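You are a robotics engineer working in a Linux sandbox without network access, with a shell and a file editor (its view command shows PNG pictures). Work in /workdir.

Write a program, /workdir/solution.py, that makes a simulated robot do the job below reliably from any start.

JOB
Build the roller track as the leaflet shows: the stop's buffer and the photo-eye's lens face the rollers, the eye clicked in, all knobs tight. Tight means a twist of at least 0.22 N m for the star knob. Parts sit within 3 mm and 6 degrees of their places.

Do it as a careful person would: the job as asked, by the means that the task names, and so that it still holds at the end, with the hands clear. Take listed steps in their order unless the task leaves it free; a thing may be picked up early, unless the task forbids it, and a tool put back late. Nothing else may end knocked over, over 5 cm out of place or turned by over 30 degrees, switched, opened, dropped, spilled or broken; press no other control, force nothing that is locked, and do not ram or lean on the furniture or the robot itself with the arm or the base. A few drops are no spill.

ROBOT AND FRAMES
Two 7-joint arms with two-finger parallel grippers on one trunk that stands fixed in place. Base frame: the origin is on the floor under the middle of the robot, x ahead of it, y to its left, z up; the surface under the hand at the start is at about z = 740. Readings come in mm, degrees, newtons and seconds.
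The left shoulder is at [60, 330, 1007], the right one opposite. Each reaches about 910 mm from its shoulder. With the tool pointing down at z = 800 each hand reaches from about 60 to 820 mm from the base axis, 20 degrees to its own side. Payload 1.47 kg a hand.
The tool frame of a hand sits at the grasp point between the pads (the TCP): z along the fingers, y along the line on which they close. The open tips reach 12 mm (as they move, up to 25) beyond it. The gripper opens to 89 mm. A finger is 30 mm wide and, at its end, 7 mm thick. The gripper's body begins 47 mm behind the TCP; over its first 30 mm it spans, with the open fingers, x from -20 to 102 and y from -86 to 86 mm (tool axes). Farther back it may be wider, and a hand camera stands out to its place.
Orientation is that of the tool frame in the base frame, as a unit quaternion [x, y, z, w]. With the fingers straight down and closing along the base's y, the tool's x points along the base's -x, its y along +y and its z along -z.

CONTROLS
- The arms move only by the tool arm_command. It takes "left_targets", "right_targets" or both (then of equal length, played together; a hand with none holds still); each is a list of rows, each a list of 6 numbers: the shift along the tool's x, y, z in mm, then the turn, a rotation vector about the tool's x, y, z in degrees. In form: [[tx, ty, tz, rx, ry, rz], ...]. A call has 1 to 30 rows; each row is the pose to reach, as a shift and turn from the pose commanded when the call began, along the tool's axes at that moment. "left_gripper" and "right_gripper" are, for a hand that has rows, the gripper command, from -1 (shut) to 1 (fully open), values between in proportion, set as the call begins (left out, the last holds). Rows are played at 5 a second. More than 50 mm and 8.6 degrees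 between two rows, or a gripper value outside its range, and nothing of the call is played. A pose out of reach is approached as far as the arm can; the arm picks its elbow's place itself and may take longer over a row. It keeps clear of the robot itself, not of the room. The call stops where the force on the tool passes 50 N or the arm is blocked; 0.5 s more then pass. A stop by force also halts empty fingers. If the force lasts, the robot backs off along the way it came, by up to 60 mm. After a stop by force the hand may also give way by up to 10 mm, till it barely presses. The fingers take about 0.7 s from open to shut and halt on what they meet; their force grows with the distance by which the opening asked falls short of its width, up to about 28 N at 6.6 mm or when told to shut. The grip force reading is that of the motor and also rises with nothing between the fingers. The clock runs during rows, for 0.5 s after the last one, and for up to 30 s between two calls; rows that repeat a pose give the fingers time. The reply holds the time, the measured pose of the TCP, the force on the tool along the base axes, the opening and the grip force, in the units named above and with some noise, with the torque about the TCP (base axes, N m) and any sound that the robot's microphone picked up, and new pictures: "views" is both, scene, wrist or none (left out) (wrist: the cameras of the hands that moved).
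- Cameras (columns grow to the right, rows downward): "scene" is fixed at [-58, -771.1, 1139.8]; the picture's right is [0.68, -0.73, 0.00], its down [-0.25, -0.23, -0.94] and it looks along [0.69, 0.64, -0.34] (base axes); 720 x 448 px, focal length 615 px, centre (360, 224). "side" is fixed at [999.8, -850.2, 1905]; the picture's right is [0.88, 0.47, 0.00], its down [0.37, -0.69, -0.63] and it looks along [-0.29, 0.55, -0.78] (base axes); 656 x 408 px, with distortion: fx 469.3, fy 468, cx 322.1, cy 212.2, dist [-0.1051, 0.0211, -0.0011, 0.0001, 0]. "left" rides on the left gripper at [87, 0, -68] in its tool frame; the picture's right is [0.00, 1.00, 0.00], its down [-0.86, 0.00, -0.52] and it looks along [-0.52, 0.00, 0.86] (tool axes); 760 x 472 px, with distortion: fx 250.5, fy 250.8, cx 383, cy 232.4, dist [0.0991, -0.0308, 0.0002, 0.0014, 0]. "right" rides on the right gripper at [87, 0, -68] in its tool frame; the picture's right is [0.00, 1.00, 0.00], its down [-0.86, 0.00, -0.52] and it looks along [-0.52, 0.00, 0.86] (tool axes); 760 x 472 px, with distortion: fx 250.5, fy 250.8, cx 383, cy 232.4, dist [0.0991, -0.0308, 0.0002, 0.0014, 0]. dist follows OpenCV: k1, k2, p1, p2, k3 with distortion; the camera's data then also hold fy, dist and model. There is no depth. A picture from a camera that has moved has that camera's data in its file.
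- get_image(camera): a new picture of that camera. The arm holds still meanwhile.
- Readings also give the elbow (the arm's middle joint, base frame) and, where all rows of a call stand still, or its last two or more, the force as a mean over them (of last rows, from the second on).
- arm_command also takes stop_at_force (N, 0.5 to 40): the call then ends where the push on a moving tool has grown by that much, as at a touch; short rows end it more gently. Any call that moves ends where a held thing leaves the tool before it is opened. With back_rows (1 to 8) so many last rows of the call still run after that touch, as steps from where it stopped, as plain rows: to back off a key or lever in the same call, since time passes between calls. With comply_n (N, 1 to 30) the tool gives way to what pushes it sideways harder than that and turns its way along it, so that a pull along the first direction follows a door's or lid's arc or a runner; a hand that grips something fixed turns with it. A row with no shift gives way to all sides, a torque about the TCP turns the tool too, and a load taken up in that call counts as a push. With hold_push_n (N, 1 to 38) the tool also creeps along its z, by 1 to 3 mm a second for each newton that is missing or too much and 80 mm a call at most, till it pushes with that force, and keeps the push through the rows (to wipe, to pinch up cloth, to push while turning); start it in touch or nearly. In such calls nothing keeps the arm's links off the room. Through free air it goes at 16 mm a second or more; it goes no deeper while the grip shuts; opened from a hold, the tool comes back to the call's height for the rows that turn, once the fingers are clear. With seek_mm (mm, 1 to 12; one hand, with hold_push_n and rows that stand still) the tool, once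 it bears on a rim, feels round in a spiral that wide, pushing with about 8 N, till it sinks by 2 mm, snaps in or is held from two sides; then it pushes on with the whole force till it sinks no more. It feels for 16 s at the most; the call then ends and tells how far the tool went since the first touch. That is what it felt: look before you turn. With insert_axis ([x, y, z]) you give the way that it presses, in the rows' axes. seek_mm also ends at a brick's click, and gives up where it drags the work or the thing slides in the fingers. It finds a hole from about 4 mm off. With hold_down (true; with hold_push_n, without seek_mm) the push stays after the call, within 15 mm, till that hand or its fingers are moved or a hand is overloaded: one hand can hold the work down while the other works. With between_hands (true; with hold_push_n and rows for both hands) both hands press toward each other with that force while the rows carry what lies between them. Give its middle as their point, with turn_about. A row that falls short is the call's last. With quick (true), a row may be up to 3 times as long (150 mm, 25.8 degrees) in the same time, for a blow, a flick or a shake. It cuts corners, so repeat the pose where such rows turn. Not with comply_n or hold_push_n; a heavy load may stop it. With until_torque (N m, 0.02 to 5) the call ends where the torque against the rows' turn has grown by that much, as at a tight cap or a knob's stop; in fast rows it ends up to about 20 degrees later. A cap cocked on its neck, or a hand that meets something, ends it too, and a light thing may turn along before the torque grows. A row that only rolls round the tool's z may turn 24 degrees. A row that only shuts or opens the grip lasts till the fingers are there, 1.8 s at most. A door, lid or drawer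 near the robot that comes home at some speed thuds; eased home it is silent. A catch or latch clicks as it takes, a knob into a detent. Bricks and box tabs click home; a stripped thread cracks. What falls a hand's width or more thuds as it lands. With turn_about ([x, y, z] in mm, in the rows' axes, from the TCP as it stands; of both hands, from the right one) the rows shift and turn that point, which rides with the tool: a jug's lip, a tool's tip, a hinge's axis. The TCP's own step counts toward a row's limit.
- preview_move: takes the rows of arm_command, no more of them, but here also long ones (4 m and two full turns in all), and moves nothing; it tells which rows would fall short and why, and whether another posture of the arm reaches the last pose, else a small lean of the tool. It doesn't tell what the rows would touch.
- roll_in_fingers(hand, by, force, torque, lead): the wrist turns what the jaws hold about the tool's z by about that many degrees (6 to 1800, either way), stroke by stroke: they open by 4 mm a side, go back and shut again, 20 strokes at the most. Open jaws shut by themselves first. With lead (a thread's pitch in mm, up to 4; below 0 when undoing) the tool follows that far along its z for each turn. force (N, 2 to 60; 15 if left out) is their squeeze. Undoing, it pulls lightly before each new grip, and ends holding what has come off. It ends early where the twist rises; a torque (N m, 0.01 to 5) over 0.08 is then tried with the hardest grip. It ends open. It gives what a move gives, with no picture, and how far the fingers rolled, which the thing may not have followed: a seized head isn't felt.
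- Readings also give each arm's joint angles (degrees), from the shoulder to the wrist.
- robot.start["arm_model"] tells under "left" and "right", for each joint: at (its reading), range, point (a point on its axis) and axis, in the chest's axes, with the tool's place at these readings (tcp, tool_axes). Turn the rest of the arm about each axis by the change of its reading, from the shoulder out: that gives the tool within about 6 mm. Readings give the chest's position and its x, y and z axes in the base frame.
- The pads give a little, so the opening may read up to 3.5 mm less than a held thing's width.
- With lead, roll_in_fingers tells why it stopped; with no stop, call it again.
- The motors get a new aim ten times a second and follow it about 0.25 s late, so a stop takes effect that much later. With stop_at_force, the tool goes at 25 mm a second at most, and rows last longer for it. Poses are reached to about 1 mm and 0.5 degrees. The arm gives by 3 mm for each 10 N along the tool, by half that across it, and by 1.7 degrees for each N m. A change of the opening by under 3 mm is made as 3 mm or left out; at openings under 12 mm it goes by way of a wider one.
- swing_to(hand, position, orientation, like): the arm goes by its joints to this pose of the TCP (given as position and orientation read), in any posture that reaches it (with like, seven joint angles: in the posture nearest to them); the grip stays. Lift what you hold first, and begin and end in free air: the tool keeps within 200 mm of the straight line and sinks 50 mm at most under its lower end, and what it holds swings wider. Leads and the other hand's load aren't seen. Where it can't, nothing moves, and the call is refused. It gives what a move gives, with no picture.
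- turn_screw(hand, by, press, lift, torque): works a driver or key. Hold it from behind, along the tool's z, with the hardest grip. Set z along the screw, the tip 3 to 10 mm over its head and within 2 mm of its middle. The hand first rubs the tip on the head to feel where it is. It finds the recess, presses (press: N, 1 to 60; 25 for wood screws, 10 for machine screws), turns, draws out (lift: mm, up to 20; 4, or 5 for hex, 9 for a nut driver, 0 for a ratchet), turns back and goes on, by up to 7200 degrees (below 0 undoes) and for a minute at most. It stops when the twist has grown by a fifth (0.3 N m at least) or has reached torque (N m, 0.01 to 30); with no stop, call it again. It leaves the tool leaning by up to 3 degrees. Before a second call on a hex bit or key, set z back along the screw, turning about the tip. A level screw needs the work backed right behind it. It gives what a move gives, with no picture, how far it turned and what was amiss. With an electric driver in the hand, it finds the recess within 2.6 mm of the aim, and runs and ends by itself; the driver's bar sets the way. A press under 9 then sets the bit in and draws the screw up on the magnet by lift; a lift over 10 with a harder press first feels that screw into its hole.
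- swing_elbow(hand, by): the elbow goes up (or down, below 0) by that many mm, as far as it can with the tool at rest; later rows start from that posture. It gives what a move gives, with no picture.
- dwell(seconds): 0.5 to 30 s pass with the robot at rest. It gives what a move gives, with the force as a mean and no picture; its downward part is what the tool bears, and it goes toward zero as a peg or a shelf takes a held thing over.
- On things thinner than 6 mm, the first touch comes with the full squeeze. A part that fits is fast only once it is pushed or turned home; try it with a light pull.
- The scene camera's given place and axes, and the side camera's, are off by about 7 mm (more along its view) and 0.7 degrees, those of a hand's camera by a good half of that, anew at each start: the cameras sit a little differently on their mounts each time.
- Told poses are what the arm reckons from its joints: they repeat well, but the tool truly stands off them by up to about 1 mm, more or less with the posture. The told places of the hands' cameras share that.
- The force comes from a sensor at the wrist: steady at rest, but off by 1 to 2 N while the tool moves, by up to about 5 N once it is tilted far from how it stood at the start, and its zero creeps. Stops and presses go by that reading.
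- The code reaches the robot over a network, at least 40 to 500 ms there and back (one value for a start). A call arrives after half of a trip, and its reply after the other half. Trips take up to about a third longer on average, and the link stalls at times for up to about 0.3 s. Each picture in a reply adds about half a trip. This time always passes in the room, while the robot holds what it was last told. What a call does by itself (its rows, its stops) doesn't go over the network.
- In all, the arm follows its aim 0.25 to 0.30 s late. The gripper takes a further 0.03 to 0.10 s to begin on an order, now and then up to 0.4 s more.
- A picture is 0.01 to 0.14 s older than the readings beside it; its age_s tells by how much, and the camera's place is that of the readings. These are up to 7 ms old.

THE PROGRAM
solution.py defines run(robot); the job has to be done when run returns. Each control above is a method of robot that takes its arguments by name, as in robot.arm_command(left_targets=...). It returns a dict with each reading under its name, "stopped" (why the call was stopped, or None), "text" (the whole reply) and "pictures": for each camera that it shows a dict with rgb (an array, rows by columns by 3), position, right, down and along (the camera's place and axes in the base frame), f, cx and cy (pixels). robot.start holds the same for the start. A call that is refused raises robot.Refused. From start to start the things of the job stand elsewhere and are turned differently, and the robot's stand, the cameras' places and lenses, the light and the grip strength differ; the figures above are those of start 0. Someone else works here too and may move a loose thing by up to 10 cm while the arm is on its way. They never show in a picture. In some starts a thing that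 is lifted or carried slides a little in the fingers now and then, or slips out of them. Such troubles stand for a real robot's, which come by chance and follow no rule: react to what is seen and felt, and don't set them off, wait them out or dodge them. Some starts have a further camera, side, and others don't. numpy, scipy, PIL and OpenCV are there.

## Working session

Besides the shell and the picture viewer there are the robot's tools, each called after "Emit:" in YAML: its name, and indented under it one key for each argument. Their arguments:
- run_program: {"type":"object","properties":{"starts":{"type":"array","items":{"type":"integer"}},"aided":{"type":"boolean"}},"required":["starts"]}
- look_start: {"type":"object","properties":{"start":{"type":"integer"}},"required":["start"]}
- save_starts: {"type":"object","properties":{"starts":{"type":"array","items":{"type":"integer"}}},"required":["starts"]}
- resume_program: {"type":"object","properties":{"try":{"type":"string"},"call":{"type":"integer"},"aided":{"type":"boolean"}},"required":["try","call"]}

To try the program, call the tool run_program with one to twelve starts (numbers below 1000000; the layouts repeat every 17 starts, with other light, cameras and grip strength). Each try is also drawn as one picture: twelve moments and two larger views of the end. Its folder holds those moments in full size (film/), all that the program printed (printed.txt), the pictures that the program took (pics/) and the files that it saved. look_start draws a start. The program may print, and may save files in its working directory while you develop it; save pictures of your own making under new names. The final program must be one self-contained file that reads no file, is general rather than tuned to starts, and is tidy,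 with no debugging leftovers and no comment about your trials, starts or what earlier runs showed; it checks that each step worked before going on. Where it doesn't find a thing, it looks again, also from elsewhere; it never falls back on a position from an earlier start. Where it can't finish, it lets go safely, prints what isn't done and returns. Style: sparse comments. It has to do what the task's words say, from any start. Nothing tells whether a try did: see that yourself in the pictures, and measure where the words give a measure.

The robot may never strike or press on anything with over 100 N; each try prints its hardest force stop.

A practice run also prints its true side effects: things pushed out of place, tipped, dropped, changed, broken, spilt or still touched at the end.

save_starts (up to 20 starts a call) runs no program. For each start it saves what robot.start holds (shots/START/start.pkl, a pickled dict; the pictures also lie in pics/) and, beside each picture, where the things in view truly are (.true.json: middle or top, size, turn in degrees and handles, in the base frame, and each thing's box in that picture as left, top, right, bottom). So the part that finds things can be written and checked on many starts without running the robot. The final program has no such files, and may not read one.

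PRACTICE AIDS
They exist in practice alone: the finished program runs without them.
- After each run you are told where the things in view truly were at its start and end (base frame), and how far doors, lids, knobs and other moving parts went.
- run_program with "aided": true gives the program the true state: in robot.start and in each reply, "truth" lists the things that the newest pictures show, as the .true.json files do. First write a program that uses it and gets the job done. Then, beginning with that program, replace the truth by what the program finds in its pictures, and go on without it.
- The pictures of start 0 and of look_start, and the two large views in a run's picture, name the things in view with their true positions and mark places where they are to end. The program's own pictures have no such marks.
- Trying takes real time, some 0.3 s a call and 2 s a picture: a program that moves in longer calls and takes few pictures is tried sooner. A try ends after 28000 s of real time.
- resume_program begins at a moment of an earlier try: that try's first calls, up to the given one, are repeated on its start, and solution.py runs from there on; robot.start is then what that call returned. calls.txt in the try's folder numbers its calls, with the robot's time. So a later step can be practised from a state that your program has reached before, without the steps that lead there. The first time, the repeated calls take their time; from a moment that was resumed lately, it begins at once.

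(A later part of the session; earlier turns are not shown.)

```bash
cd /workdir && cat src/f_job.py
```

```text
# ---------------------------------------------------------------- the job

FRAME_SLACK, ASKEW_SLACK = [3, 3, 0.4, 0.06, 0.06, 1.5], [8, 8, 8, 8, 8, 10]
STOP_TORQUE, PROOF_TORQUE, PITCH, KNOB_WIDTH = 0.36, 0.3, 1.25, 37.3
TRIES = 10
SEARCH_OFFSETS = ((0, 0, 0), (0, 0, 0), (0.9, 0, 0), (-0.9, 0, 0), (0, 0.9, 0), (0, -0.9, 0), (0, 0, 0.5), (0, 0, -0.5),
                  (1.3, 1.3, 0), (-1.3, -1.3, 0), (1.3, -1.3, 0), (-1.3, 1.3, 0),
                  (2.4, 0, 0), (-2.4, 0, 0), (0, 2.4, 0), (0, -2.4, 0))


class Unfinished(Exception):
    """The job cannot be finished."""


def cheapest(moves):
    return min(moves, key=lambda move: move.cost)


class Job:
    def __init__(self, robot):
        self.arms = [Arm(robot, name) for name in ("left", "right")]
        self.bodies, self.frame, self.bench, self.taken = [], None, None, []
        self.working, self.move, self.step, self.lost_near = None, None, 0, {}

    def loose(self, *kinds):
        return [body for body in self.bodies if body.kind in kinds and body.seat is None]

    def missing(self, kind):
        return kind.count - sum(body.kind is kind for body in self.bodies)

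    def empty_seats(self):
        return sorted(set(range(len(STEPS))) - {body.step for body in self.bodies})

    def others(self, body):
        return [other for other in self.bodies if other is not body]

    def relief(self, without=None):
        return Relief(self.others(without))

    # ------------------------------------------------------------ getting about

    def margin(self, arm):
        """The height to keep over things; a missing part may lie on top of them."""
        return 55 if any(self.missing(kind) for kind in PARTS) else 24 if arm.load else 12

    def route(self, arm, goal):
        """A way to the goal that keeps the hand and its load clear of everything."""
        relief, points, margin = self.relief(arm.load), arm.hull(), self.margin(arm)
        best, best_gap = None, -np.inf
        for inward, height in product((0, 70, 140, 220), range(800, 1085, 25)):
            corners = []
            for pose in (arm.aim, goal):
                pull = inward * unit((arm.shoulder - pose[:3, 3]) * [1, 1, 0]) * (pose[0, 3] > 560)
                corners.append(arm.in_reach(shift(pull + Z * max(height - pose[2, 3], 0)) @ pose))
            across = [arm.in_reach(pose) for pose in arm.sweep(*corners)]
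            fine = np.array([blend(a, b, s) for a, b in zip(corners[:1] + across, across) for s in (0.3, 0.65, 1)])
            slopes = np.array([blend(a, b, s) for a, b in zip((arm.aim, goal), corners) for s in np.arange(1, 9) / 8])
            floor = relief.gaps(np.array([arm.aim, goal]), points)[:, 0].min()
            gap = min(relief.gaps(fine, points)[:, 3].min() - margin,
                      (fine[:, 2] @ np.c_[points, np.ones(len(points))].T).min() - BENCH - 48,
                      relief.gaps(slopes, points)[:, 0].min() - min(floor, 5) + 1)
            if gap > best_gap:
                best_gap, best = gap, [pose for a, b in zip(corners[:1] + across, across) for pose in arm.line(a, b, 45)]
                if norm((corners[0] - arm.aim)[:3, 3]) > 2:
                    best = arm.line(arm.aim, corners[0], 35) + corners[:1] + best
                if norm((corners[1] - goal)[:3, 3]) > 2:
                    best = best + corners[1:] + arm.line(corners[1], goal, 25)
            if gap > 0:
                break
        log("  route", arm.name, goal[:3, 3], "inward", inward, "height", height, "gap", best_gap, len(best))  # dev
        if best_gap < -3 - margin:
            raise Setback("there is no clear way")
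        return best + [goal]

    def travel(self, arm, goal, opening=FULL_OPEN):
        if self.working not in (None, arm):
            self.park(self.working)
        self.working = arm
        if not arm.load:
            arm.opening = opening
        arm.raise_elbow()
        arrived = arm.follow(self.route(arm, goal))
        self.check_load(arm)
        if not arrived:
            raise Setback("the hand was stopped on its way")
        arm.confirm(goal, 15)

    def park(self, arm):
        self.travel(arm, arm.home())
        if abs(arm.joints[2]) > 15:
            arm.swing(arm.home())

    def check_load(self, arm):
        if arm.load:
            arm.load.pose = arm.pose @ arm.held
            if abs(arm.width - arm.load_width) > 4:
                raise Setback(f"the {arm.load.kind.name} slipped out")

    # ------------------------------------------------------------ looking

    def overview(self, arm, extra=False):
        side = arm.side
        if extra:
            return [tool_pose([260, 480 * side, 930], 180, 5), tool_pose([480, 560 * side, 920], 180 + 30 * side, 25),
                    tool_pose([720, 480 * side, 900], 180, 35), tool_pose([330, 150 * side, 930], 180 - 60 * side, 10)]
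        return [tool_pose([500, 400 * side, 950], 180, 25), tool_pose([650, 400 * side, 950], 180, 33),
                tool_pose([470, 130 * side, 960], 180 - 20 * side, 25)]

    def frame_view(self, arm, place):
        x, y, side = place[0], place[1], arm.side
        return [tool_pose([x - 40, y + 60 * side, 940], 90 * side, 10),
                tool_pose([x - 40, y + 120 * side, 940], -90 * side, 10),
                tool_pose([x, y + 40 * side, 930], 180 - 25 * side, 25),
                tool_pose([x + 50, y + 100 * side, 915], 180 - 25 * side, 30)]

    def tour(self, arm, poses):
        """Pictures from those of the poses that the hand can get to."""
        views, relief = [], self.relief(arm.load)
        points = arm.hull() if arm.load else np.vstack(hand_points(FULL_OPEN, 3))
        for pose in map(arm.in_reach, poses):
            with suppress(Setback):
                gap = relief.gaps(pose[None], points)[0, 3]
                self.travel(arm, arm.in_reach(raised(pose, max(self.margin(arm) - gap, 0))))
                views.append(arm.look())
        return views

    def survey(self):
        views = []
        for arm in self.arms:
            arm.swing(arm.home())
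            views.append(arm.look())
        for arm in self.arms:
            views += self.tour(arm, self.overview(arm))
            for hunch in frame_hunches(views)[:1]:
                views += self.tour(arm, self.frame_view(arm, hunch[:3, 3]))
        for arm in self.arms[::-1]:
            if not self.find_frame(views):
                views += self.tour(arm, self.overview(arm, True))
        if not self.find_frame(views):
            raise Unfinished("the track frame was not found")
        x, y = self.frame.pose[:2, 3]
        behind = (np.array([x + 100, y - 400]), np.array([x + 600, y + 400]))
        self.bodies += find(LEAFLET, views, self.bodies, None, 1, behind)
        self.bodies += find(RACK, views, self.bodies, None, 1)
        self.find_parts(views)
        for arm in self.arms[::-1]:
            if any(self.missing(kind) for kind in PARTS):
                views += self.tour(arm, self.overview(arm, True))
                self.find_parts(views)
        for body in self.loose(*PARTS):
            body.oriented = body.oriented or orient(body, views, self.bodies)
            refit(body, nearest_views(views, body.middle()) or views, self.bodies, resting_slack(body.kind))
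        for body in self.bodies: log("have", body.kind.name, body.middle(), bearing(body.pose[:, 0]))  # dev

    def find_frame(self, views):
        guesses = [] if self.frame else [Body(FRAME, pose) for pose in frame_hunches(views)]
        guesses.sort(key=lambda body: -fit(body, views, [], resting_slack(), (20, 14, 10, 7)))
        for guess in guesses:
            calibrate(guess, views)
            frame = max((Body(FRAME, guess.pose @ change) for change in FRAME_LOOKALIKES),
                        key=lambda body: fit(body, views, [], FRAME_SLACK, (4, 2.5, 2)))
            score = calibrate(frame, views)
            log("frame", score, frame.pose[:3, 3], bearing(frame.pose[:, 0]))  # dev
            if score > 0.62:
                self.frame, self.bodies = frame, [frame]
                break
            uncalibrate(views)
        return self.frame is not None

    def find_parts(self, views):
        self.bench = bench_outline(views)
        for kind in PARTS:
            if self.missing(kind):
                usual = kind.rests[:2 if kind in ROLLERS else 1]
                self.bodies += find(kind, views, self.bodies, self.bench, self.missing(kind), rests=usual)

    def locate(self, body, views):
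        """Brings a loose part's pose up to date; gives how well it fits the pictures."""
        before, others = body.pose, self.others(body)
        score = refit(body, views, others, resting_slack())
        if score < 0.3:
            body.pose = before
        area, thorough = around(body.middle(), 130), len(views) > 1
        for rival in find(body.kind, views, others, self.bench, 1, area, thorough=thorough) if score < 0.62 else ():
            better = refit(rival, views, others, resting_slack())
            log("  rival", body.kind.name, score, better, rival.middle() - body.middle())  # dev
            if better > max(score + 0.08, 0.5):
                body.pose, body.oriented, score = rival.pose, rival.oriented, better
        return score

    def inspect(self, place):
        """Looks at a place from three sides and locates the loose parts that lie there."""
        arm = min(self.arms, key=lambda arm: norm(arm.shoulder - place))
        ground = self.relief().under(np.vstack([circle(place, Z, radius, 16)[0] for radius in (40, 80)]))
        ahead = shift(place[:2], min(ground.mean() - BENCH, 70)) @ turn(Z * bearing(place - arm.shoulder))
        views = self.tour(arm, [ahead @ tool_pose([-50 - abs(yaw) / 3, -1.3 * yaw, 895], 180 + yaw, 22)
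                                for yaw in (-50, 0, 50)])
        for body in self.loose(*PARTS):
            near = nearest_views(views, body.middle())
            if near and norm(apply(body.pose, body.kind.cloud)[:, :2] - place[:2]).min() < 140:
                before = body.middle()  # dev
                self.locate(body, near)
                log("  inspected", body.kind.name, body.middle(), body.middle() - before)  # dev
        return views

    def spot(self, kind, views, area=WORK_AREA):
        """Tells whether the pictures show a missing part; one that lies on other things gets a second look."""
        if not views:
            return False
        found = (find(kind, views, self.bodies, self.bench, 1, area, thorough=True)
                 or find(kind, views, self.bodies, self.bench, 1, area, slack=ASKEW_SLACK, thorough=True))
        least = max([LEAST_MERIT] + [body.merit + 0.12 for body in found])
        for body in find_perched(kind, views, self.bodies, self.bench, area, self.relief(), least):
            self.bodies.append(body)
            place = body.middle()
            views = self.inspect(place)
            self.bodies.remove(body)
            found = find_perched(kind, views, self.bodies, self.bench, around(place, 70), self.relief(),
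                                 guesses=[body.pose]) or found
        for body in found:
            self.bodies.append(body)
            body.oriented = orient(body, views, self.bodies) if kind.marks else True
            log("search", kind.name, body.middle(), body.pose[2, :3], body.merit)  # dev
        return bool(found)

    def search(self, kind, near=None):
        """Looks for a missing part near the given place, and then all over the bench."""
        if near is not None and self.spot(kind, self.inspect(near), around(near, 260)):
            return
        for arm in sorted(self.arms, key=lambda arm: arm is not self.working):
            for poses in (self.overview(arm), self.frame_view(arm, self.frame.pose[:3, 3]), self.overview(arm, True)):
                if self.spot(kind, self.tour(arm, poses)):
                    return
        if near is not None:
            self.lost_near[kind] = near
        log("search", kind.name, "nothing")  # dev

    def look_for(self, body):
        if body in self.bodies:
            self.bodies.remove(body)
            self.search(body.kind, body.middle())

    def place_frame(self, pose):
        self.frame.pose = levelled(pose)
        for body in self.bodies:
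            if body.seat is not None:
                body.pose = self.frame.pose @ body.seat

    def find_frame_again(self):
        arm, before = self.working, self.frame.pose
        views = self.tour(arm, [tool_pose(before[:3, 3] + [-60, 60 * arm.side, 250], 180 + yaw, 20) for yaw in (-40, 0, 40)])
        trials = [(0.5, before)]
        guesses = [before] + frame_hunches(views, around(before[:3, 3], 330)) if views else []
        for pose in [guess for guess in guesses if guess[:, 0] @ before[:, 0] > 0]:
            for reaches in ((20, 14), (10, 7), (4, 2.5, 2)):
                self.place_frame(pose)
                score, pose = fit(self.frame, views, self.bodies, resting_slack(), reaches), self.frame.pose
            trials.append((score, pose))
        score, pose = max(trials, key=lambda trial: trial[0])
        log("frame again", score, (inv(before) @ pose)[:3, 3], rotvec_of(inv(before) @ pose))  # dev
        self.place_frame(pose)

    def track_frame(self, view):
        """Refines the frame's place, and gives it as this view shows it."""
        before = self.frame.pose
        if len(view.visible_edges(self.frame, self.bodies)[0]) < 40:
            return before
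        rails = [body for body in self.bodies if body.kind is RAIL and body.step in range(self.step)]
        score = fit(self.frame, [view], self.bodies, FRAME_SLACK, (8, 4, 2.5, 2), riders=rails)
        log("  frame", score, (inv(before) @ self.frame.pose)[:3, 3], rotvec_of(inv(before) @ self.frame.pose))  # dev
        if score < 0.45:
            self.place_frame(before)
            self.find_frame_again()
            raise Setback("the frame was not where it had been")
        seen = self.frame.pose
        self.place_frame(seen)
        return seen

    def is_reversed(self, body, view):
        """Tells whether the part's marks show it the other way round than it was taken to be."""
        before = body.pose
        if body.kind is EYE and orient(body, [view], self.bodies):
            body.oriented = True
        else:
            body.pose = before
        return norm(rotvec_of(inv(before) @ body.pose)) > 90

    def measure_load(self, arm):
        """Finds how the part sits between the fingers; gives the picture."""
        view = arm.look()
        self.check_load(arm)
        body = arm.load
        score = fit_in_hand(body, view, apply(arm.pose, Z * (tip_length(arm.load_width) - 6)))
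        log("  load", score, body.middle() - apply(arm.pose @ arm.held, body.kind.middle), rotvec_of(inv(arm.pose) @ body.pose @ inv(arm.held)))  # dev
        arm.load_seen = score > 0.5
        if not arm.load_seen:
            body.pose = arm.pose @ arm.held
        backward = arm.load_seen and self.is_reversed(body, view)
< truncated lines 299-500 >
...l: trial[0])
            off, askew = norm(body.middle() - apply(goal, body.kind.middle)), norm(rotvec_of(inv(goal) @ body.pose))
            log("  verify", body.kind.name, score, body.middle() - apply(goal, body.kind.middle), rotvec_of(inv(goal) @ body.pose))  # dev
            if score > 0.42 and off < 3 and askew < 5:
                return score, True
        return score, False

    def mount(self, move, seat):
        arm, body = move.arm, move.body
        self.insert(arm, inv(self.frame.pose) @ move.target)
        self.let_go(arm)
        body.step, body.seat = self.step, seat
        score, seated = self.sits(arm, body, seat)
        if seated or body.kind is EYE:
            body.pose = self.frame.pose @ seat
            return
        body.step = body.seat = self.move = None
        if score < 0.42:
            self.look_for(body)
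        raise Setback(f"the {body.kind.name} does not sit right")

    # ------------------------------------------------------------ knobs

    def best_stroke(self, knob):
        """The arm, grasp, first yaw and angle with which the knob is turned quickest."""
        relief, yaws, strokes = self.relief(knob), np.arange(0, -360, -4), []
        for arm, lean in product(self.arms, (0, 8, 15, 22, 30)):
            grasp = tool_pose((0, 0, 22), 0, lean) @ shift(0, 0, 8 - tip_length(KNOB_WIDTH))
            tools = np.array([shift(knob.pose[:3, 3]) @ turn(Z * yaw) @ grasp for yaw in yaws])
            fine = np.isfinite(arm.strain(raised(tools, 25)) + relief.crowding(raised(tools, -7), KNOB_WIDTH, 5))
            for first in np.nonzero(fine & ~np.roll(fine, 1))[0]:
                angle = 4 * np.roll(fine, -first).argmin() - 8
                pace = angle / (5 + abs(angle) / (20 if lean else 60)) * (1 + 0.1 * (arm is self.working))
                strokes += [(pace, arm, grasp, yaws[first] - 2, angle)] * int(angle > 20)
        if not strokes:
            raise Setback("the star knob is out of reach")
        return max(strokes, key=lambda stroke: stroke[0])[1:]

    def holds_twist(self, arm, grasp):
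        """Grips the knob anew and twists it slowly; tells whether it bears the proof torque."""
        def twist():
            return (arm.torque - np.cross((arm.pose @ inv(grasp) - arm.pose)[:3, 3], arm.force) / 1000)[2]

        arm.grip(KNOB_WIDTH + 10, 3)
        idle = twist()
        arm.grip(0, 3)
        for _ in range(12):
            arm.move(arm.aim @ inv(grasp) @ turn(-2 * Z) @ grasp, rest=2)
            log("  twist", twist() - idle, arm.force, arm.torque)  # dev
            if twist() - idle > PROOF_TORQUE:
                return True
        return False

    def tighten(self, knob):
        arm, grasp, yaw, angle = self.best_stroke(knob)
        log("  strokes", arm.name, lean_and_yaw(grasp)[0], yaw, angle)  # dev
        quick = 23.5 if grasp[2, 2] < -0.999 else 8

        def start():
            return shift(knob.pose[:3, 3]) @ turn(Z * yaw) @ grasp

        def turned(pose, a, b, step):
            count = int(np.ceil(abs(b - a) / step))
            return [pose @ inv(grasp) @ turn(-Z * t) @ grasp for t in np.linspace(a, b, count + 1)[1:]]

        def turned_since(pose):
            return (20 - bearing((grasp @ inv(pose) @ arm.pose @ inv(grasp))[:, 0])) % 360 - 20

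        self.travel(arm, raised(start(), 35), KNOB_WIDTH + 14)
        self.track_frame(arm.look())
        arm.move(raised(start(), 25))
        if not arm.lower(start(), 7):
            raise Setback("the fingers met something")
        for _ in range(int(3600 / angle) + 2):
            arm.confirm(start(), 4)
            arm.grip(0)
            if arm.width < 20:
                knob.step = knob.seat = None
            if abs(arm.width - KNOB_WIDTH) > 3.5:
                raise Setback("the fingers missed the star knob")
            arm.move(raised(arm.aim, -1.2), rest=0)
            first = arm.aim
            fast = np.clip((knob.seat[2, 3] - KNOB_TIGHT - 1) / PITCH * 360, 0, angle)
            stopped = not arm.follow(turned(first, 0, fast, quick) + turned(first, fast, angle, 8), until_torque=STOP_TORQUE)
            tight = stopped and self.holds_twist(arm, grasp)
            reached = turned_since(first)
            log("  turned", reached, knob.seat[2, 3] - reached / 360 * PITCH, arm.width, arm.force, arm.torque, tight)  # dev
            arm.grip(KNOB_WIDTH + 10, 1)
            knob.seat = shift(knob.seat[:2, 3], max(KNOB_TIGHT, knob.seat[2, 3] - reached / 360 * PITCH))
            knob.pose = self.frame.pose @ knob.seat
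            if tight:
                arm.move(arm.in_reach(raised(arm.aim, 40)), 15, 0)
                home = shift(knob.seat[:2, 3], KNOB_TIGHT)
                if knob.seat[2, 3] < KNOB_TIGHT + 1 or self.sits(arm, knob, home)[1]:
                    knob.seat, knob.pose = home, self.frame.pose @ home
                    return
                raise Setback("the star knob binds above its seat")
            arm.follow(turned(arm.aim, 0, -reached, quick) + [start()])
        raise Setback("the star knob does not get tight")

    # ------------------------------------------------------------ steps

    def staging_places(self, body, relief, every_rest=False):
        kind = body.kind
        rests = kind.rests if every_rest else [kind.resting(np.eye(4))]
        if body.pose[2, 2] < 0.9 and kind is EYE:
            rests = rests + [kind.resting(body.pose)]
        return free_places(self.arms, kind, rests, relief, self.bench, self.taken)

    def choose_move(self, bodies, goal):
        kind, reliefs = bodies[0].kind, {body: self.relief(body) for body in bodies}
        best = cheapest(plan_move(self.arms, body, [goal], relief) for body, relief in reliefs.items())
        for every_rest, skews in ((False, [0]), (True, [0, 15, -15, 28, -28] if kind is EYE else [0])):
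            for (body, relief), skew in product(reliefs.items(), skews):
                if best.cost > (1000 if every_rest else 2 * REGRASP_COST + 4):
                    places = self.staging_places(body, relief, every_rest)
                    best = cheapest([best, plan_move(self.arms, body, [goal], relief, places, skew=skew)])
        return best

    def shift_to(self, body, rest):
        """Moves a loose part to any other free place, where it is let go in the given pose."""
        places = free_places(self.arms, body.kind, [rest], self.relief(), self.bench, self.taken)
        move = places and plan_move(self.arms, body, places, self.relief(body))
        if not move or not np.isfinite(move.cost):
            return False
        log("shift", body.kind.name, move.arm.name, move.cost, move.target[:3, 3])  # dev
        self.pick(move)
        self.put_down(move.arm, move.target)
        return True

    def rake(self, body):
        """Draws a hemmed-in part into the open with one fingertip."""
        rakes = [] if body.racked() else rake_options(self.arms, body, self.relief(body))
        if not rakes:
            return False
        arm, opening, tool, way = min(rakes, key=lambda rake: rake[0])[1:]
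        log("rake", body.kind.name, body.middle(), arm.name, opening, tool[:3, 3], lean_and_yaw(tool), way)  # dev
        self.travel(arm, raised(tool, HOVER), opening)
        arm.lower(raised(tool, -18), 4)
        log("  touched", (arm.pose - tool)[:3, 3], arm.force)  # dev
        arm.move(raised(arm.aim, -2))
        log("  pressed", (arm.pose - tool)[:3, 3], arm.force)  # dev
        arm.move(shift(way) @ arm.aim, 4, stop_at_force=14)
        log("  raked", (arm.pose - tool)[:3, 3], arm.force)  # dev
        arm.move(arm.in_reach(raised(arm.aim, 50)), 15, 0)
        return True

    def uncover(self, kind, place, margin=0):
        """Takes out the nearest roller if a small part may have fallen between the rollers there."""
        x, y, _ = apply(inv(self.frame.pose), place)
        if kind not in (EYE, SPACER) or abs(x) > STOP_SLOT + margin or abs(y) > 80 + margin:
            return False
        gaps = {body: abs(body.seat[0, 3] - x) for body in self.bodies if body.kind in ROLLERS and body.seat is not None}
        return any(self.shift_to(body, body.kind.rests[0]) for body in sorted(gaps, key=gaps.get) if gaps[body] < 130)

    def find_missing(self, kind):
        place = self.lost_near.get(kind)
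        while place is not None and self.uncover(kind, place, 60):
            if self.spot(kind, self.inspect(place), around(place, 180)):
                return
        self.search(kind)

    def free_up(self, kind):
        """Tips over a part that lies the wrong way up, clears a neighbour away from it, or parts the two."""
        for body in self.loose(kind):
            if kind.brink is not None and body.toppled() and self.shift_to(body, kind.brink):
                return
            if self.uncover(kind, body.middle()):
                return
        pairs = [(cdist(apply(body.pose, kind.cloud), apply(other.pose, other.kind.cloud)).min(), other)
                 for body in self.loose(kind) for other in self.loose(*PARTS) if other is not body]
        neighbours = [other for distance, other in sorted(pairs, key=lambda pair: pair[0]) if distance < 50]
        if any(self.shift_to(other, other.kind.resting(other.pose)) for other in neighbours):
            return
        for body in self.loose(kind) + neighbours:
            if self.rake(body):
                break
        else:
            body = self.loose(kind)[0]
        self.look_for(body)
        raise Setback(f"the {kind.name} cannot be gripped")

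    def make_room(self):
        """Puts aside the parts that could no longer be gripped once this step is done."""
        kind, seat = STEPS[self.step]
        coming = Body(kind, self.frame.pose @ seat)
        for later_kind, later_seat in dict(STEPS[self.step + 1:]).items():
            for body in self.loose(later_kind):
                now, later = self.relief(body), Relief(self.others(body) + [coming])
                costs = [(grasp_options(self.arms, later_kind, body.pose, relief, HOVER)[0]
                          + np.tile(later_kind.costs, 2)).min() for relief in (now, later)]
                if costs[1] > costs[0] + REGRASP_COST:
                    move = plan_move(self.arms, body, [self.frame.pose @ later_seat], now,
                                     self.staging_places(body, later), later)
                    log("aside", later_kind.name, costs, move.cost, move.target[:3, 3])  # dev
                    if np.isfinite(move.cost):
                        self.pick(move)
                        self.put_down(move.arm, move.target)

    def advance(self, kind, seat):
        """Makes one move toward mounting a part."""
        if not self.loose(kind):
            self.find_missing(kind)
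        if not self.loose(kind):
            raise Setback(f"no {kind.name} was found")
        for body in self.loose(kind):
            if not body.oriented:
                self.identify(body)
        goal, in_the_way = self.frame.pose @ seat, [body for body in self.loose(kind) if body.perched()]
        move = self.choose_move(in_the_way or self.loose(kind), goal)
        if in_the_way and not np.isfinite(move.cost):
            move = self.choose_move(self.loose(kind), goal)
        log("move", kind.name, seat[:3, 3], move.arm.name, "cost", move.cost, "from", move.body.middle(), "to", move.target[:3, 3], "lean", norm(lean_and_yaw(move.target @ kind.grasps[move.grasp])[0]))  # dev
        if not np.isfinite(move.cost):
            self.free_up(kind)
        elif move.final and not move.body.oriented:
            self.shift_to(move.body, kind.resting(move.body.pose))
        else:
            self.pick(move)
            self.mount(move, seat) if move.final else self.put_down(move.arm, move.target)
        self.move = None

    def do_step(self):
        kind, seat = STEPS[self.step]
        if kind is STOP:
            self.make_room()
        for _ in range(6):
            mounted = [body for body in self.bodies if body.step == self.step]
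            if mounted:
                return self.tighten(mounted[0]) if kind is KNOB else None
            self.advance(kind, seat)
        raise Setback(f"the {kind.name} cannot be brought to its seat")

    def empty_hand(self):
        """Puts down what the working hand holds and lifts it clear; gives a part that it has lost."""
        arm = self.working
        body = arm.load
        if body:
            arm.grip(0, 3)
            body.pose = arm.pose @ arm.held
            if abs(arm.width - arm.load_width) < 4:
                return self.set_aside(arm) if arm.lift(body.kind.entry + 10) else self.let_go(arm)
            arm.load = None
        arm.grip(min(arm.width + 8 * (arm.opening == 0), FULL_OPEN))
        arm.move(arm.in_reach(raised(arm.aim, 50)), 15, 0)
        return body

    def recover(self):
        move, self.move = self.move, None
        held = self.working.load
        if move:
            grasps = move.body.kind.grasps
            alike = np.einsum("gij,ij->g", grasps[:, :3, :3], grasps[move.grasp, :3, :3]) > 2.99
            move.body.wariness[self.arms.index(move.arm)] += 1 + 2 * alike
        lost = self.empty_hand()
        if lost:
            self.look_for(lost)
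        elif move and not held and move.body in self.loose(*PARTS):
            self.look_for(move.body) if move.body.wariness.max() > 3 else self.inspect(move.body.middle())

    def build(self):
        first = resume(self)  # dev
        if first is None:  # dev
          self.survey()
        while self.step < len(STEPS):
            snapshot("step")  # dev
            for attempt in range(TRIES):
                try:
                    if attempt:
                        self.recover()
                    self.do_step()
                    break
                except Setback as setback:
                    trouble = setback
                    print(f"Step {self.step + 1} of {len(STEPS)}: {setback}.")
                    log("SETBACK", setback)  # dev
            else:
                raise Unfinished(trouble)
            self.step = min(self.empty_seats(), default=len(STEPS))

    def retire(self):
        """Leaves the hands empty and clear of the work."""
        arm = self.working
        for _ in range(3):
            with suppress(Setback):
                if self.step < len(STEPS):
                    self.empty_hand()
                return self.park(arm)
        with suppress(Setback):
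            if arm.load:
                arm.lower(raised(arm.aim, BENCH - arm.aim[2, 3]), 4)
                self.let_go(arm)
            arm.move(arm.in_reach(raised(arm.aim, max(1000 - arm.aim[2, 3], 0))))


def run(robot):
    job = Job(robot)
    JOB[:] = [job]  # dev
    try:
        job.build()
    except (Unfinished, Setback) as trouble:
        left = sorted({job.step, *job.empty_seats()})
        print(f"Stopped, as {trouble}. Not done:", ", ".join(STEPS[step][0].name for step in left))
    if job.working:
        job.retire()
```

```bash
cd /workdir && sed -n 296,502p src/f_job.py
```

```text
        if not arm.load_seen:
            body.pose = arm.pose @ arm.held
        backward = arm.load_seen and self.is_reversed(body, view)
        arm.held = inv(arm.pose) @ body.pose
        if backward:
            raise Setback(f"the {body.kind.name} is held the wrong way round")
        return view

    def identify(self, body):
        """Looks at a part from its corners until it is known which way round it lies."""
        views, relief = [], self.relief()
        for yaw in bearing(body.pose[:, 1]) + np.array([45, 225, 135, 315, 0, 180, 90, 270]):
            options = [(arm, shift(body.middle()) @ turn(Z * yaw) @ tool_pose([back, 0, height], 0, lean))
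                       for arm in self.arms for back, height, lean in
                       ((0, 70, 0), (0, 70, -15), (30, 90, 0), (-60, 90, -15), (-170, 80, 60))]
            costs = [arm.strain(pose) + relief.crowding(pose[None], FULL_OPEN, 10)[0] for arm, pose in options]
            arm, pose = options[np.argmin(costs)]
            new = self.tour(arm, [pose]) if np.isfinite(min(costs)) else []
            views += new
            if new and self.locate(body, views) < 0.4:
                self.look_for(body)
                raise Setback(f"the {body.kind.name} was not where it had been")
            if new and orient(body, views, self.bodies):
                body.oriented = True
                return

    # ------------------------------------------------------------ handling

    def widest_play(self, body, tool, width):
        relief = self.relief(body)
        least = relief.crowding(tool[None], width)[0]
        for play in (14, 9, 6):
            if width + 2 * play < FULL_OPEN and relief.crowding(tool[None], width, play)[0] <= least + 0.5 < np.inf:
                return play
        return LEAST_PLAY

    def draw_out(self, arm):
        """Slides the load along its length if it lies under a mounted rail."""
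        body, rails = arm.load, Relief([other for other in self.bodies if other.kind is RAIL and other.seat is not None])
        slides = [shift(along * body.pose[:3, :3] @ body.kind.length) for along in sorted(range(-120, 121, 10), key=abs)]
        first = np.argmax(rails.gaps(np.array(slides) @ body.pose, body.kind.cloud)[:, 2] > -12)
        if first:
            log("  draw out", slides[first][:3, 3])  # dev
            arm.lower(slides[first] @ arm.aim, 14)

    def pick(self, move):
        arm, body, kind = move.arm, move.body, move.body.kind
        grasp, width = kind.grasps[move.grasp], kind.widths[move.grasp]
        planned, self.move = body.pose @ move.source @ grasp, move
        self.travel(arm, raised(planned, HOVER))
        view, lost = arm.look(), False
        score = -1  # dev
        if not view.is_screened(body, self.bodies):
            score = self.locate(body, [view])
            lost = score < 0.3
            if score > 0.45:
                self.is_reversed(body, view)
        tool = body.pose @ move.source @ grasp
        log("  seen", kind.name, score, (tool - planned)[:3, 3], rotvec_of(tool @ inv(planned)))  # dev
        if lost or norm((tool - planned)[:3, 3]) > 12 or norm(rotvec_of(inv(planned) @ tool)) > 10:
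            self.move = None
            if lost:
                self.look_for(body)
            raise Setback(f"the {kind.name} was not where it had been")
        arm.opening = width + 2 * self.widest_play(body, tool, width)
        arm.move(raised(tool, 40), rest=2)
        if not arm.lower(tool, 7):
            raise Setback("the fingers met something")
        arm.confirm(tool, 3.5)
        before = body.pose
        score = self.locate(body, [arm.look()])
        log("  close", score, (body.pose - before)[:3, 3], rotvec_of(body.pose @ inv(before)))  # dev
        if score > 0.5 and norm(body.middle() - apply(before, kind.middle)) > 12:
            raise Setback(f"the {kind.name} is no longer between the fingers")
        body.pose = before
        arm.grip(0, 3)
        log("  gripped", arm.width, (arm.pose - tool)[:3, 3], arm.force)  # dev
        if abs(arm.width - width + 1) > 3:
            raise Setback(f"the fingers missed the {kind.name}")
        arm.load, arm.held, arm.load_width = body, inv(grasp), width
        body.step = body.seat = None
        self.draw_out(arm)
        free = arm.lift(kind.entry + 10 if body.perched() else 15)
        mischief(self, arm)  # dev
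        self.check_load(arm)
        if not free:
            self.let_go(arm)
            raise Setback(f"the {kind.name} is stuck")

    def let_go(self, arm):
        body, closing = arm.load, arm.pose[:3, 1]
        body.pose = arm.pose @ arm.held
        arm.load = None
        arm.grip(arm.load_width + 2 * min(6, self.widest_play(body, arm.pose, arm.load_width)))
        arm.move(arm.in_reach(shift(45 * unit(Z - closing * closing[2])) @ arm.aim), 15, 0)

    def put_down(self, arm, place):
        self.travel(arm, raised(place @ inv(arm.held), HOVER))
        self.measure_load(arm)
        tool = place @ inv(arm.held)
        arm.move(raised(tool, 45))
        arm.lower(raised(tool, -12), 4, (12,))
        self.check_load(arm)
        log("  put down", (arm.pose - tool)[:3, 3], arm.force)  # dev
        if arm.pose[2, 3] - tool[2, 3] > 8:
            self.measure_load(arm)
            if arm.load_seen and arm.load.middle()[2] > apply(place, arm.load.kind.middle)[2] + 8:
                self.taken.append(apply(place, arm.load.kind.cloud))
                raise Setback("the place is not free")
        body = arm.load
        self.let_go(arm)
        body.pose = shift(body.middle()[:2] - apply(place, body.kind.middle)[:2], 0) @ place
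        if not arm.load_seen:
            self.look_for(body)
        elif body.toppled():
            self.inspect(body.middle())

    def set_aside(self, arm):
        """Puts the load on a free place that the present grasp allows."""
        body, relief = arm.load, self.relief(arm.load)
        places = np.array([place @ twin for place in self.staging_places(body, relief, True)
                           for twin in (EYE.flips if body.kind is EYE else body.kind.twins)]).reshape(-1, 4, 4)
        tools = places @ inv(arm.held)
        costs = np.maximum(arm.strain(tools), arm.strain(raised(tools, HOVER))) + (tools[:, 2, 1] / 0.15) ** 2
        costs += 6 * (1 + tools[:, 2, 2]) + 15 * np.array([Body(body.kind, place).toppled() for place in places])
        costs += 9 * (norm(tools[:, :2, 3] - arm.pose[:2, 3]) < 30)
        best = np.argsort(costs)[:300]
        costs = costs[best] + relief.crowding(raised(tools[best], 6), arm.load_width)
        if not np.isfinite(costs).any():
            raise Setback(f"there is no place for the {body.kind.name}")
        self.put_down(arm, places[best[costs.argmin()]])

    def line_up(self, arm, seat):
        """Brings the load over its seat; gives the tool's pose for seating it."""
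        kind, entry = arm.load.kind, arm.load.kind.entry
        tool = self.frame.pose @ seat @ inv(arm.held)
        heights = [entry + 12] * 3
        if norm((tool - arm.aim)[:2, 3]) > 25:
            over_studs = STUD_TOP + 15 - apply(seat, kind.cloud)[:, 2].min()
            choices = np.linspace(max(over_studs, entry + 32), entry + 20, 6)
            heights[:0] = [height for height in choices if np.isfinite(arm.strain(raised(tool, height)))][:1]
        for height in heights:
            planned = tool
            if norm((planned - arm.aim)[:2, 3]) > 25:
                self.travel(arm, raised(planned, height))
            else:
                arm.move(raised(planned, height), 15)
            tool = self.track_frame(self.measure_load(arm)) @ seat @ inv(arm.held)
            if not arm.load_seen and (height == heights[-1] or kind.length.any()):
                raise Setback(f"the {kind.name} is not held as it should be")
            moved, turned = norm((tool - planned)[:3, 3]), norm(rotvec_of(inv(tool) @ planned))
            if moved > 4 or turned > 4:
                room = self.relief(arm.load).crowding(raised(tool, 3)[None], arm.load_width, 1)[0]
                if turned > 20 or not np.isfinite(room + arm.strain(raised(tool, entry + 6))):
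                    raise Setback(f"the {kind.name} has slid too far in the fingers")
            elif height == heights[-1]:
                break
        arm.move(raised(tool, entry + 6), 15)
        self.check_load(arm)
        arm.confirm(raised(tool, entry + 6), 3.5)
        log("  above", inv(self.frame.pose)[:3, :3] @ (arm.pose - tool)[:3, 3], rotvec_of(arm.pose @ inv(tool)))  # dev
        return tool

    def click_in(self, arm):
        """Pushes down ever harder until the load is heard to snap in."""
        touch = arm.aim
        for depth in range(10, 50, 4):
            if arm.clicked or (arm.force - arm.idle_force)[2] > 36:
                break
            arm.move(raised(touch, -depth), 4, 3)
            log("  pushed", depth, arm.pose[2, 3] - touch[2, 3], arm.force, arm.clicked)  # dev
        arm.ease()
        return arm.clicked

    def insert(self, arm, seat):
        body, kind = arm.load, arm.load.kind
        for x, y, yaw in SEARCH_OFFSETS:
            tool, arm.clicked = self.line_up(arm, shift(x, y, 0) @ seat @ turn(seat[2, :3] * yaw)), False
            arm.lower(raised(tool, -6), 6, (kind.entry + 6, 6))
            left = arm.pose[2, 3] - tool[2, 3]
            log("  lowered", (x, y, yaw), "left", left, "of", kind.entry, inv(self.frame.pose)[:3, :3] @ (arm.pose - tool)[:3, 3], arm.force, arm.torque)  # dev
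            self.check_load(arm)
            if not -4.5 < left < kind.caught and abs(left - kind.entry) > 3:
                self.measure_load(arm)
                left = body.middle()[2] - apply(self.frame.pose @ seat, kind.middle)[2]
            if -4.5 < left < kind.caught and (kind is not EYE or self.click_in(arm)):
                return
            self.check_load(arm)
            if not arm.lift(max(kind.entry + 8 - left, 8)):
                break
        raise Setback(f"the {kind.name} does not go in")

    def sits(self, arm, body, seat):
        """Looks for the part at its seat and over it; gives how well it was seen, and whether it is seated."""
        for rise in (0, 40):
            if rise:
                arm.move(arm.in_reach(raised(arm.aim, rise)))
            view = arm.look()
            goal, trials = self.track_frame(view) @ seat, []
            for height in (0, 0.5 * body.kind.entry, body.kind.entry):
                if not trials or trials[0][0] < 0.62:
                    body.pose = raised(goal, height)
                    score = refit(body, [view], self.bodies, [3, 3, 3, 2, 2, 12 if body.kind is KNOB else 2])
                    trials.append((score - 0.1 * (height > 0), body.pose))
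            score, body.pose = max(trials, key=lambda trial: trial[0])
            off, askew = norm(body.middle() - apply(goal, body.kind.middle)), norm(rotvec_of(inv(goal) @ body.pose))
            log("  verify", body.kind.name, score, body.middle() - apply(goal, body.kind.middle), rotvec_of(inv(goal) @ body.pose))  # dev
```

```bash
cd /workdir && grep -n "LEAST_MERIT\|merit" src/*.py; sed -n '/^def find(/,/^def orient/p' src/c_vision.py; cat dev/at.py
```

```text
src/b_parts.py:326:        self.step, self.seat, self.oriented, self.merit = None, None, not kind.marks, 0.0
src/c_vision.py:122:        merit = np.sqrt(edge[:, 1:-1]) * peak * np.exp(-0.5 * (steps[2:-2] / (0.6 * reach)) ** 2)
src/c_vision.py:125:            merit *= 0.4 + np.abs(cv2.Sobel(cv2.blur(own, (5, 1)), -1, 1, 0, ksize=1))[:, 2:-2] * 2.5
src/c_vision.py:126:        best = merit.argmax(1)
src/c_vision.py:129:        return points, gradient, np.clip(offset, -reach, reach), np.clip((top - 4) / 8, 0, 1) * (merit.max(1) > 0)
src/c_vision.py:208:CELL, LEAST_MERIT = 3.0, 0.8
src/c_vision.py:330:                    body.merit = score + 0.5 * hunch
src/c_vision.py:333:    for body in sorted(candidates, key=lambda body: -body.merit):
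src/c_vision.py:378:def find_perched(kind, views, known, bench, area, relief, least=LEAST_MERIT, guesses=()):
src/c_vision.py:387:        body.merit = score + 0.5 * coverage(body, views, masks) - doubtful
src/c_vision.py:388:        log("   ? on top", kind.name, body.middle(), body.pose[2, :3], score, body.merit)  # dev
src/c_vision.py:398:        bodies = sorted(bodies, key=lambda body: -body.merit)[:kept]
src/c_vision.py:400:    bodies.sort(key=lambda body: -body.merit)
src/c_vision.py:401:    for body in bodies[:1]: log("  on top", kind.name, body.middle(), body.pose[2, :3], body.merit, coverage(body, views, masks))  # dev
src/c_vision.py:402:    return [body for body in bodies[:1] if body.merit > least]
src/c_vision.py:438:        merit = score - 0.4 * (1 - shown) - handicap - abs(angle) / 400 - 0.015 * np.sum((moved / slack) ** 2)
src/c_vision.py:439:        best = max(best, (merit, score, body.pose), key=lambda trial: trial[0])
src/c_vision.py:440:        log("   ? hand", (along, drop, angle), score, merit, moved)  # dev
src/e_plan.py:91:    merit = (np.minimum(sample(room, (spots - GRID_CORNER) / GRID)[0], 80)
src/e_plan.py:93:    spots, places = spots[np.argsort(-merit)], []
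src/f_job.py:212:        least = max([LEAST_MERIT] + [body.merit + 0.12 for body in found])
src/f_job.py:223:            log("search", kind.name, body.middle(), body.pose[2, :3], body.merit)  # dev
def find(kind, views, known, bench, wanted, area=WORK_AREA, rests=None, slack=None, thorough=False):
    """The most likely bodies of a kind among what the known ones leave unexplained."""
    masks, candidates = colour_masks(kind, views, known, bench), []
    large, slack = kind not in PARTS, slack or resting_slack(kind)
    for rest in rests or kind.rests:
        places = [(hunch, place) for hunch, place in hunches(kind, rest, views, masks, area)
                  if not any(overlap(Body(kind, place @ rest), other) for other in known)]
        for hunch, place in places[:wanted + 3]:
            near = views if large else nearest_views(views, apply(place @ rest, kind.middle))
            if near:
                bodies = [Body(kind, place @ guess @ rest) for guess in kind.guesses]
                near_masks = [masks[views.index(view)] for view in near]
                if thorough:
                    bodies += best_covers(bodies[0], near, near_masks)
                scores = [fit(body, near, known, slack, (20, 12, 6, 3)) if large else refit(body, near, known, slack)
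                          for body in bodies]
                body, score = bodies[np.argmax(scores)], max(scores)
                if thorough:
                    hunch = coverage(body, near, near_masks)
                log("   ?", kind.name, body.middle(), "up", body.pose[2, 2], "hunch", hunch, "fit", score)  # dev
                if score > np.clip(0.85 - hunch, 0.42, 0.78):
                    body.merit = score + 0.5 * hunch
                    candidates.append(body)
    found = []
    for body in sorted(candidates, key=lambda body: -body.merit):
        if len(found) < wanted and not any(overlap(body, other) for other in known + found):
            found.append(body)
    return found


def perch_hunches(kind, views, masks, area, relief, random):
    """Poses on top of other things, in any tilt, at which the colours suggest the part."""
    count, kept, brood = 30000, 250, 30
    points = kind.cloud[np.linspace(0, len(kind.cloud) - 1, 41).astype(int)] - kind.middle
    points, radius = np.float32(points - np.clip(points, -2, 2)), norm(points).max()
    masks = [cv2.blur(mask, (3, 3)) for mask in masks]

    def rated(turns, places):
        cloud = points @ np.float32(turns.inv().as_matrix()) + np.float32(places[:, None])
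        tops = relief.under(cloud)
        rise = np.clip(0, *((floor - cloud[..., 2]).max(1) for floor in (BENCH, tops)))[:, None] * np.float32(Z)
        cloud += rise[:, None]
        seen = sum(sample(mask, view.project(cloud), cv2.INTER_LINEAR) / (1 + norm(cloud - view.pose[:3, 3]) / 100) ** 2
                   for view, mask in zip(views, masks))
        return np.where(cloud[..., 2] > tops - 20, seen, np.minimum(seen, 0) - 0.02).sum(1), places + rise, cloud

    def tilted(turns, angles):
        return turns * Rotation.from_rotvec(angles * (1 - kind.length), degrees=True)

    spots = random.uniform([*area[0], BENCH], [*area[1], BENCH + 150], (count, 12, 3))
    spots = spots[np.arange(count), (relief.under(spots) > BENCH).argmax(1)]
    turns = (Rotation.from_rotvec(Z * random.uniform(0, 360, (count, 1)), degrees=True)
             * Rotation.from_matrix(random.choice(kind.rests, count)[:, :3, :3]))
    turns = tilted(turns, random.normal(0, 14, (count, 3)))
    scores, places, clouds = rated(turns, spots + random.normal(0, radius / 3, (count, 3)))
    best = np.argsort(-scores)[:kept]
    for step in (14, 14, 10, 7, 5, 3):
        changes = random.normal(0, step, (2, kept * brood, 3)) * (np.arange(kept * brood) % brood > 0)[:, None]
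        turns = tilted(turns[best.repeat(brood)], np.degrees(changes[0] / radius))
        scores, places, clouds = rated(turns, places[best.repeat(brood)] + changes[1])
        best = scores.reshape(kept, brood).argmax(1) + brood * np.arange(kept)
    chosen = []
    for i in best[np.argsort(-scores[best])]:
        if scores[i] > 0.4 * scores.max() > 0 and all(cdist(clouds[i], clouds[k]).min(1).mean() > 4.5 for k in chosen):
            chosen.append(i)
    log("   ? perch", scores[chosen[:20]])  # dev
    return [shift(places[i]) @ turn(turns[i].as_rotvec(degrees=True)) @ shift(-kind.middle) for i in chosen[:20]]


def find_perched(kind, views, known, bench, area, relief, least=LEAST_MERIT, guesses=()):
    """The most likely body of a kind among those that would lie on or against other things."""
    masks, random = colour_masks(kind, views, known, bench, on_top=True), np.random.default_rng(len(views))

    def fitted(pose):
        body = Body(kind, pose)
        score = refit(body, views, known, ASKEW_SLACK, reaches=(16, 10, 6, 4, 2.5, 2), slides=(0,))
        shares = sorted(view.sees(apply(body.pose, kind.cloud)).mean() for view in views)
        doubtful = sum(shares) < 0.8 or sum(shares[:-1]) < 0.2 or any(overlap(body, other) for other in known)
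        body.merit = score + 0.5 * coverage(body, views, masks) - doubtful
        log("   ? on top", kind.name, body.middle(), body.pose[2, :3], score, body.merit)  # dev
        return body

    def nudged(body):
        spread = np.where(kind.length == 0, 400 / np.ptp(kind.cloud, axis=0).max(), 14)
        nudge = shift(random.normal(0, 3 + 14 * kind.length)) @ turn(random.normal(0, spread))
        return body.pose @ about(kind.middle, nudge)

    bodies = [fitted(pose) for pose in (*guesses, *perch_hunches(kind, views, masks, area, relief, random))]
    for kept in (5, 3, 2):
        bodies = sorted(bodies, key=lambda body: -body.merit)[:kept]
        bodies += [fitted(nudged(body)) for body in bodies * 4]
    bodies.sort(key=lambda body: -body.merit)
    for body in bodies[:1]: log("  on top", kind.name, body.middle(), body.pose[2, :3], body.merit, coverage(body, views, masks))  # dev
    return [body for body in bodies[:1] if body.merit > least]


def refit(body, views, others, sigma, axes=np.eye(3), reaches=(10, 6, 4, 2.5, 2), slides=(0, -9, 9)):
    """As fit, but from several beginnings; a round part keeps its spin."""
    kind, start, middle, trials = body.kind, body.pose, body.middle(), []
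    for phase, slide in product(kind.phases, slides if kind.length.any() else (0,)):
        body.pose = start @ turn(Z * phase) @ shift(slide * kind.length)
        trials.append((fit(body, views, others, sigma, reaches, axes), body.pose))
    score, body.pose = max(trials, key=lambda trial: trial[0])
    if kind.axis is not None:
        tilt = tilt_between(start[:3, :3] @ kind.axis, body.pose[:3, :3] @ kind.axis)
        body.pose = shift(body.middle() - middle) @ about(middle, turn(tilt)) @ start
    body.pose = raised(body.pose, max(BENCH - apply(body.pose, kind.cloud)[:, 2].min(), 0))
    return score


def fit_in_hand(body, view, pad):
    """Finds a held part: it may sit firm, have sunk, or have slewed about the pads as well."""
    kind, nominal, closing = body.kind, body.pose, view.tool[:3, 1]
    level = unit(np.cross(closing, Z))
    axes, spin = np.c_[level, closing, np.cross(level, closing)], 12 if kind is KNOB else 0.5
    tries = [(0, 0, 0, (1, 0.5, 1.2, 0.4, 1.5, spin), 0)]
    tries += [(0, drop, 0, (0.9, 0.5, 4, 0.4, 1.5, spin), 0.04) for drop in (3, 8, 14)]
    tries += [(along, drop, angle, (4, 0.5, 4, 0.5, 6, spin), 0.1) for along, drop, angle in
              product((0, -8, 8) if kind.length.any() else (0,), (0, 6, 12), (0, -9, 9, -20, 20, -32, 32))]
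    if len(view.visible_edges(body, [])[0]) < FEW_EDGES:
        view.place()
    best, expected = (-np.inf, 0, nominal), len(view.visible_edges(body, [])[0])
    for along, drop, angle, slack, handicap in tries:
        if best[0] > 0.86 - handicap:
            break
        body.pose = start = shift(axes @ [along, 0, -drop]) @ about(pad, turn(closing * angle)) @ nominal
        score = refit(body, [view], [], slack, axes, (8, 4, 2.5, 2), (0,))
        moved = np.r_[(body.middle() - apply(start, kind.middle)) @ axes, rotvec_of(body.pose @ inv(start)) @ axes]
        shown = min(len(view.visible_edges(body, [])[0]) / max(expected, 1), 1)
        merit = score - 0.4 * (1 - shown) - handicap - abs(angle) / 400 - 0.015 * np.sum((moved / slack) ** 2)
        best = max(best, (merit, score, body.pose), key=lambda trial: trial[0])
        log("   ? hand", (along, drop, angle), score, merit, moved)  # dev
    body.pose = best[2]
    return best[1]


def bench_outline(views):
    plan = plan_view(views, [(view.coloured("bench") * 2.0 - 1).astype(np.float32) * view.open for view in views],
                     WORK_AREA, BENCH)
    rows, columns = np.nonzero(cv2.erode((plan > 0.5).astype(np.uint8), np.ones((7, 7))))
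    corners = cv2.convexHull(np.float32(WORK_AREA[0] + CELL * np.c_[columns, rows]))[:, 0]
    corners = np.c_[corners, np.full(len(corners), BENCH)]
    return np.linspace(corners, np.roll(corners, 1, 0), 60).reshape(-1, 3)


def overlap(a, b):
    local = apply(inv(b.pose), a.middle())
    return any(np.all((local > solid.min(0) - 4) & (local < solid.max(0) + 4)) for solid in b.kind.shape.solids)


def orient(body, views, others):
"""views with the program's state at given look calls"""
from off import *
def job_at(run, ns):
    run='/workdir/runs/'+run
    R=load(run,rgb=False); S={n:s for n,t,s in states(run) if t=='look'}; out=[]
    class Rb: start=R[0][3]
    for n in ns:
        j=Job(Rb); restore(j,S[n]); r=R[n][3]; cam=list(r['pictures'])[0]; p=r['pictures'][cam]
        p['rgb']=np.ascontiguousarray(cv2.imread(p['file'])[...,::-1])
        a=[a for a in j.arms if a.name==cam][0]; a.read(r); v=View(a,p); v.place()
        if a.load: a.load.pose=a.pose@a.held
        out.append((j,a,v))
    return out
def looks(run): return [n for n,t,s in states('/workdir/runs/'+run) if t=='look']
if __name__=='__main__':
    import sys
    L=looks(sys.argv[1]); ns=[min(L,key=lambda k:abs(k-int(n))) for n in sys.argv[2:]]; print(ns)
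    mont([draw(v,[b for b in j.bodies if b.kind not in (LEAFLET,RACK)],1,j.bodies) for j,a,v in job_at(sys.argv[1],ns)])
```

```bash
cd /workdir && sed -n '/^def orient/,$p' src/c_vision.py && grep -n "def visible_edges" -A22 src/c_vision.py && grep -n "def hidden" -A16 src/c_vision.py; grep -n "ROLLERS\|STOP_SLOT" src/*.py
```

```text
def orient(body, views, others):
    """Flips the model so that its dark marks lie where they are seen; tells if that is sure."""
    options = []
    for flip in body.kind.flips:
        pose, support = body.pose @ flip, 0.0
        for (spot, plain, normal, size, dark), view in product(body.kind.marks, views):
            patch = np.array(list(product((-1, 0, 1), repeat=3))) * size
            points = apply(pose, np.vstack([spot + patch, plain + patch]))
            camera = view.pose[:3, 3]
            facing = unit(camera - points[13]) @ pose[:3, :3] @ normal
            sharp = facing * min(max(size), 4) ** 0.5 * 250 / norm(camera - points[13])
            if sharp > 0.55 and view.sees(points).all() and not any(
                    b.kind.shape.hides(apply(inv(b.pose), points), apply(inv(b.pose), camera), 1).any()
                    for b in others if b is not body):
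                green = sample(view.rgb, view.project(points), cv2.INTER_LINEAR)[0, :, 1] + 4.0
                contrast = np.log(green[27:].mean() / green[:27].mean()) / dark
                support += min(sharp, 1.5) * (np.clip(contrast, -0.5, 1) - 0.35)
        options.append((support, pose))
    options.sort(key=lambda option: -option[0])
    log("  support", body.kind.name, np.array([o[0] for o in options]), rotvec_of(inv(body.pose) @ options[0][1]).round())  # dev
    lead = options[0][0] - options[1][0]
    if lead > 0:
        body.pose = options[0][1]
    return lead > 0.4 and (options[0][0] > 0.3 or len(options) == 2)

89:    def visible_edges(self, body, others):
90-        eye = self.pose[:3, 3]
91-        own_eye = apply(inv(body.pose), eye)
92-        points, tangents = body.kind.shape.outline(own_eye)
93-        shown = self.sees(apply(body.pose, points))
94-        shown[shown] = ~body.kind.shape.hides(points[shown], own_eye, -0.3)
95-        points, tangents = apply(body.pose, points[shown]), tangents[shown] @ body.pose[:3, :3].T
96-        across = np.cross(unit(points - eye), tangents)
97-        shown = norm(across) > 0.35
98-        for other in others:
99-            if other is not body and shown.any():
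100-                back = inv(other.pose)
101-                shown[shown] = ~other.kind.shape.hides(apply(back, points[shown]), apply(back, eye), 1.2)
102-        return points[shown], tangents[shown], unit(across[shown])
103-
104-    def is_screened(self, body, others):
105-        return 2 * len(self.visible_edges(body, others)[0]) < len(self.visible_edges(body, [])[0])
106-
107-    def match(self, body, others, reach):
108-        """Model edge points, their pixel gradients, and the offset and strength of the nearest image edge."""
109-        points, tangents, across = self.visible_edges(body, others)
110-        if not len(points):
111-            return points, across, np.zeros(0), np.zeros(0)
src/b_parts.py:94:SLOTS, STOP_SLOT = (-140.0, -80.0, -20.0, 40.0, 100.0), 152.0
src/b_parts.py:102:    notches = [(x, 4.4, 12.1) for x in SLOTS] + [(STOP_SLOT, 5.4, 23.0)]
src/b_parts.py:310:ROLLERS = (RUBBER, STEEL)
src/b_parts.py:311:PARTS = (*ROLLERS, STOP, RAIL, EYE, KNOB, SPACER)
src/b_parts.py:315:         + [(STOP, shift(STOP_SLOT, 0, 25.7)), (EYE, shift(SOCKET, SOCKET_FLOOR))]
src/b_parts.py:333:        return self.kind in ROLLERS and abs(self.pose[2, 3] - self.kind.rests[1][2, 3]) < 4
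src/c_vision.py:271:    return [8, 8, 3, 1.5, 1.5, 8] if kind in ROLLERS else [8, 8, 0.2, 0.1, 0.1, 10]
src/e_plan.py:29:    stepped = body.kind in ROLLERS and body.seat is not None
src/f_job.py:174:                usual = kind.rests[:2 if kind in ROLLERS else 1]
src/f_job.py:650:        if kind not in (EYE, SPACER) or abs(x) > STOP_SLOT + margin or abs(y) > 80 + margin:
src/f_job.py:652:        gaps = {body: abs(body.seat[0, 3] - x) for body in self.bodies if body.kind in ROLLERS and body.seat is not None}
```

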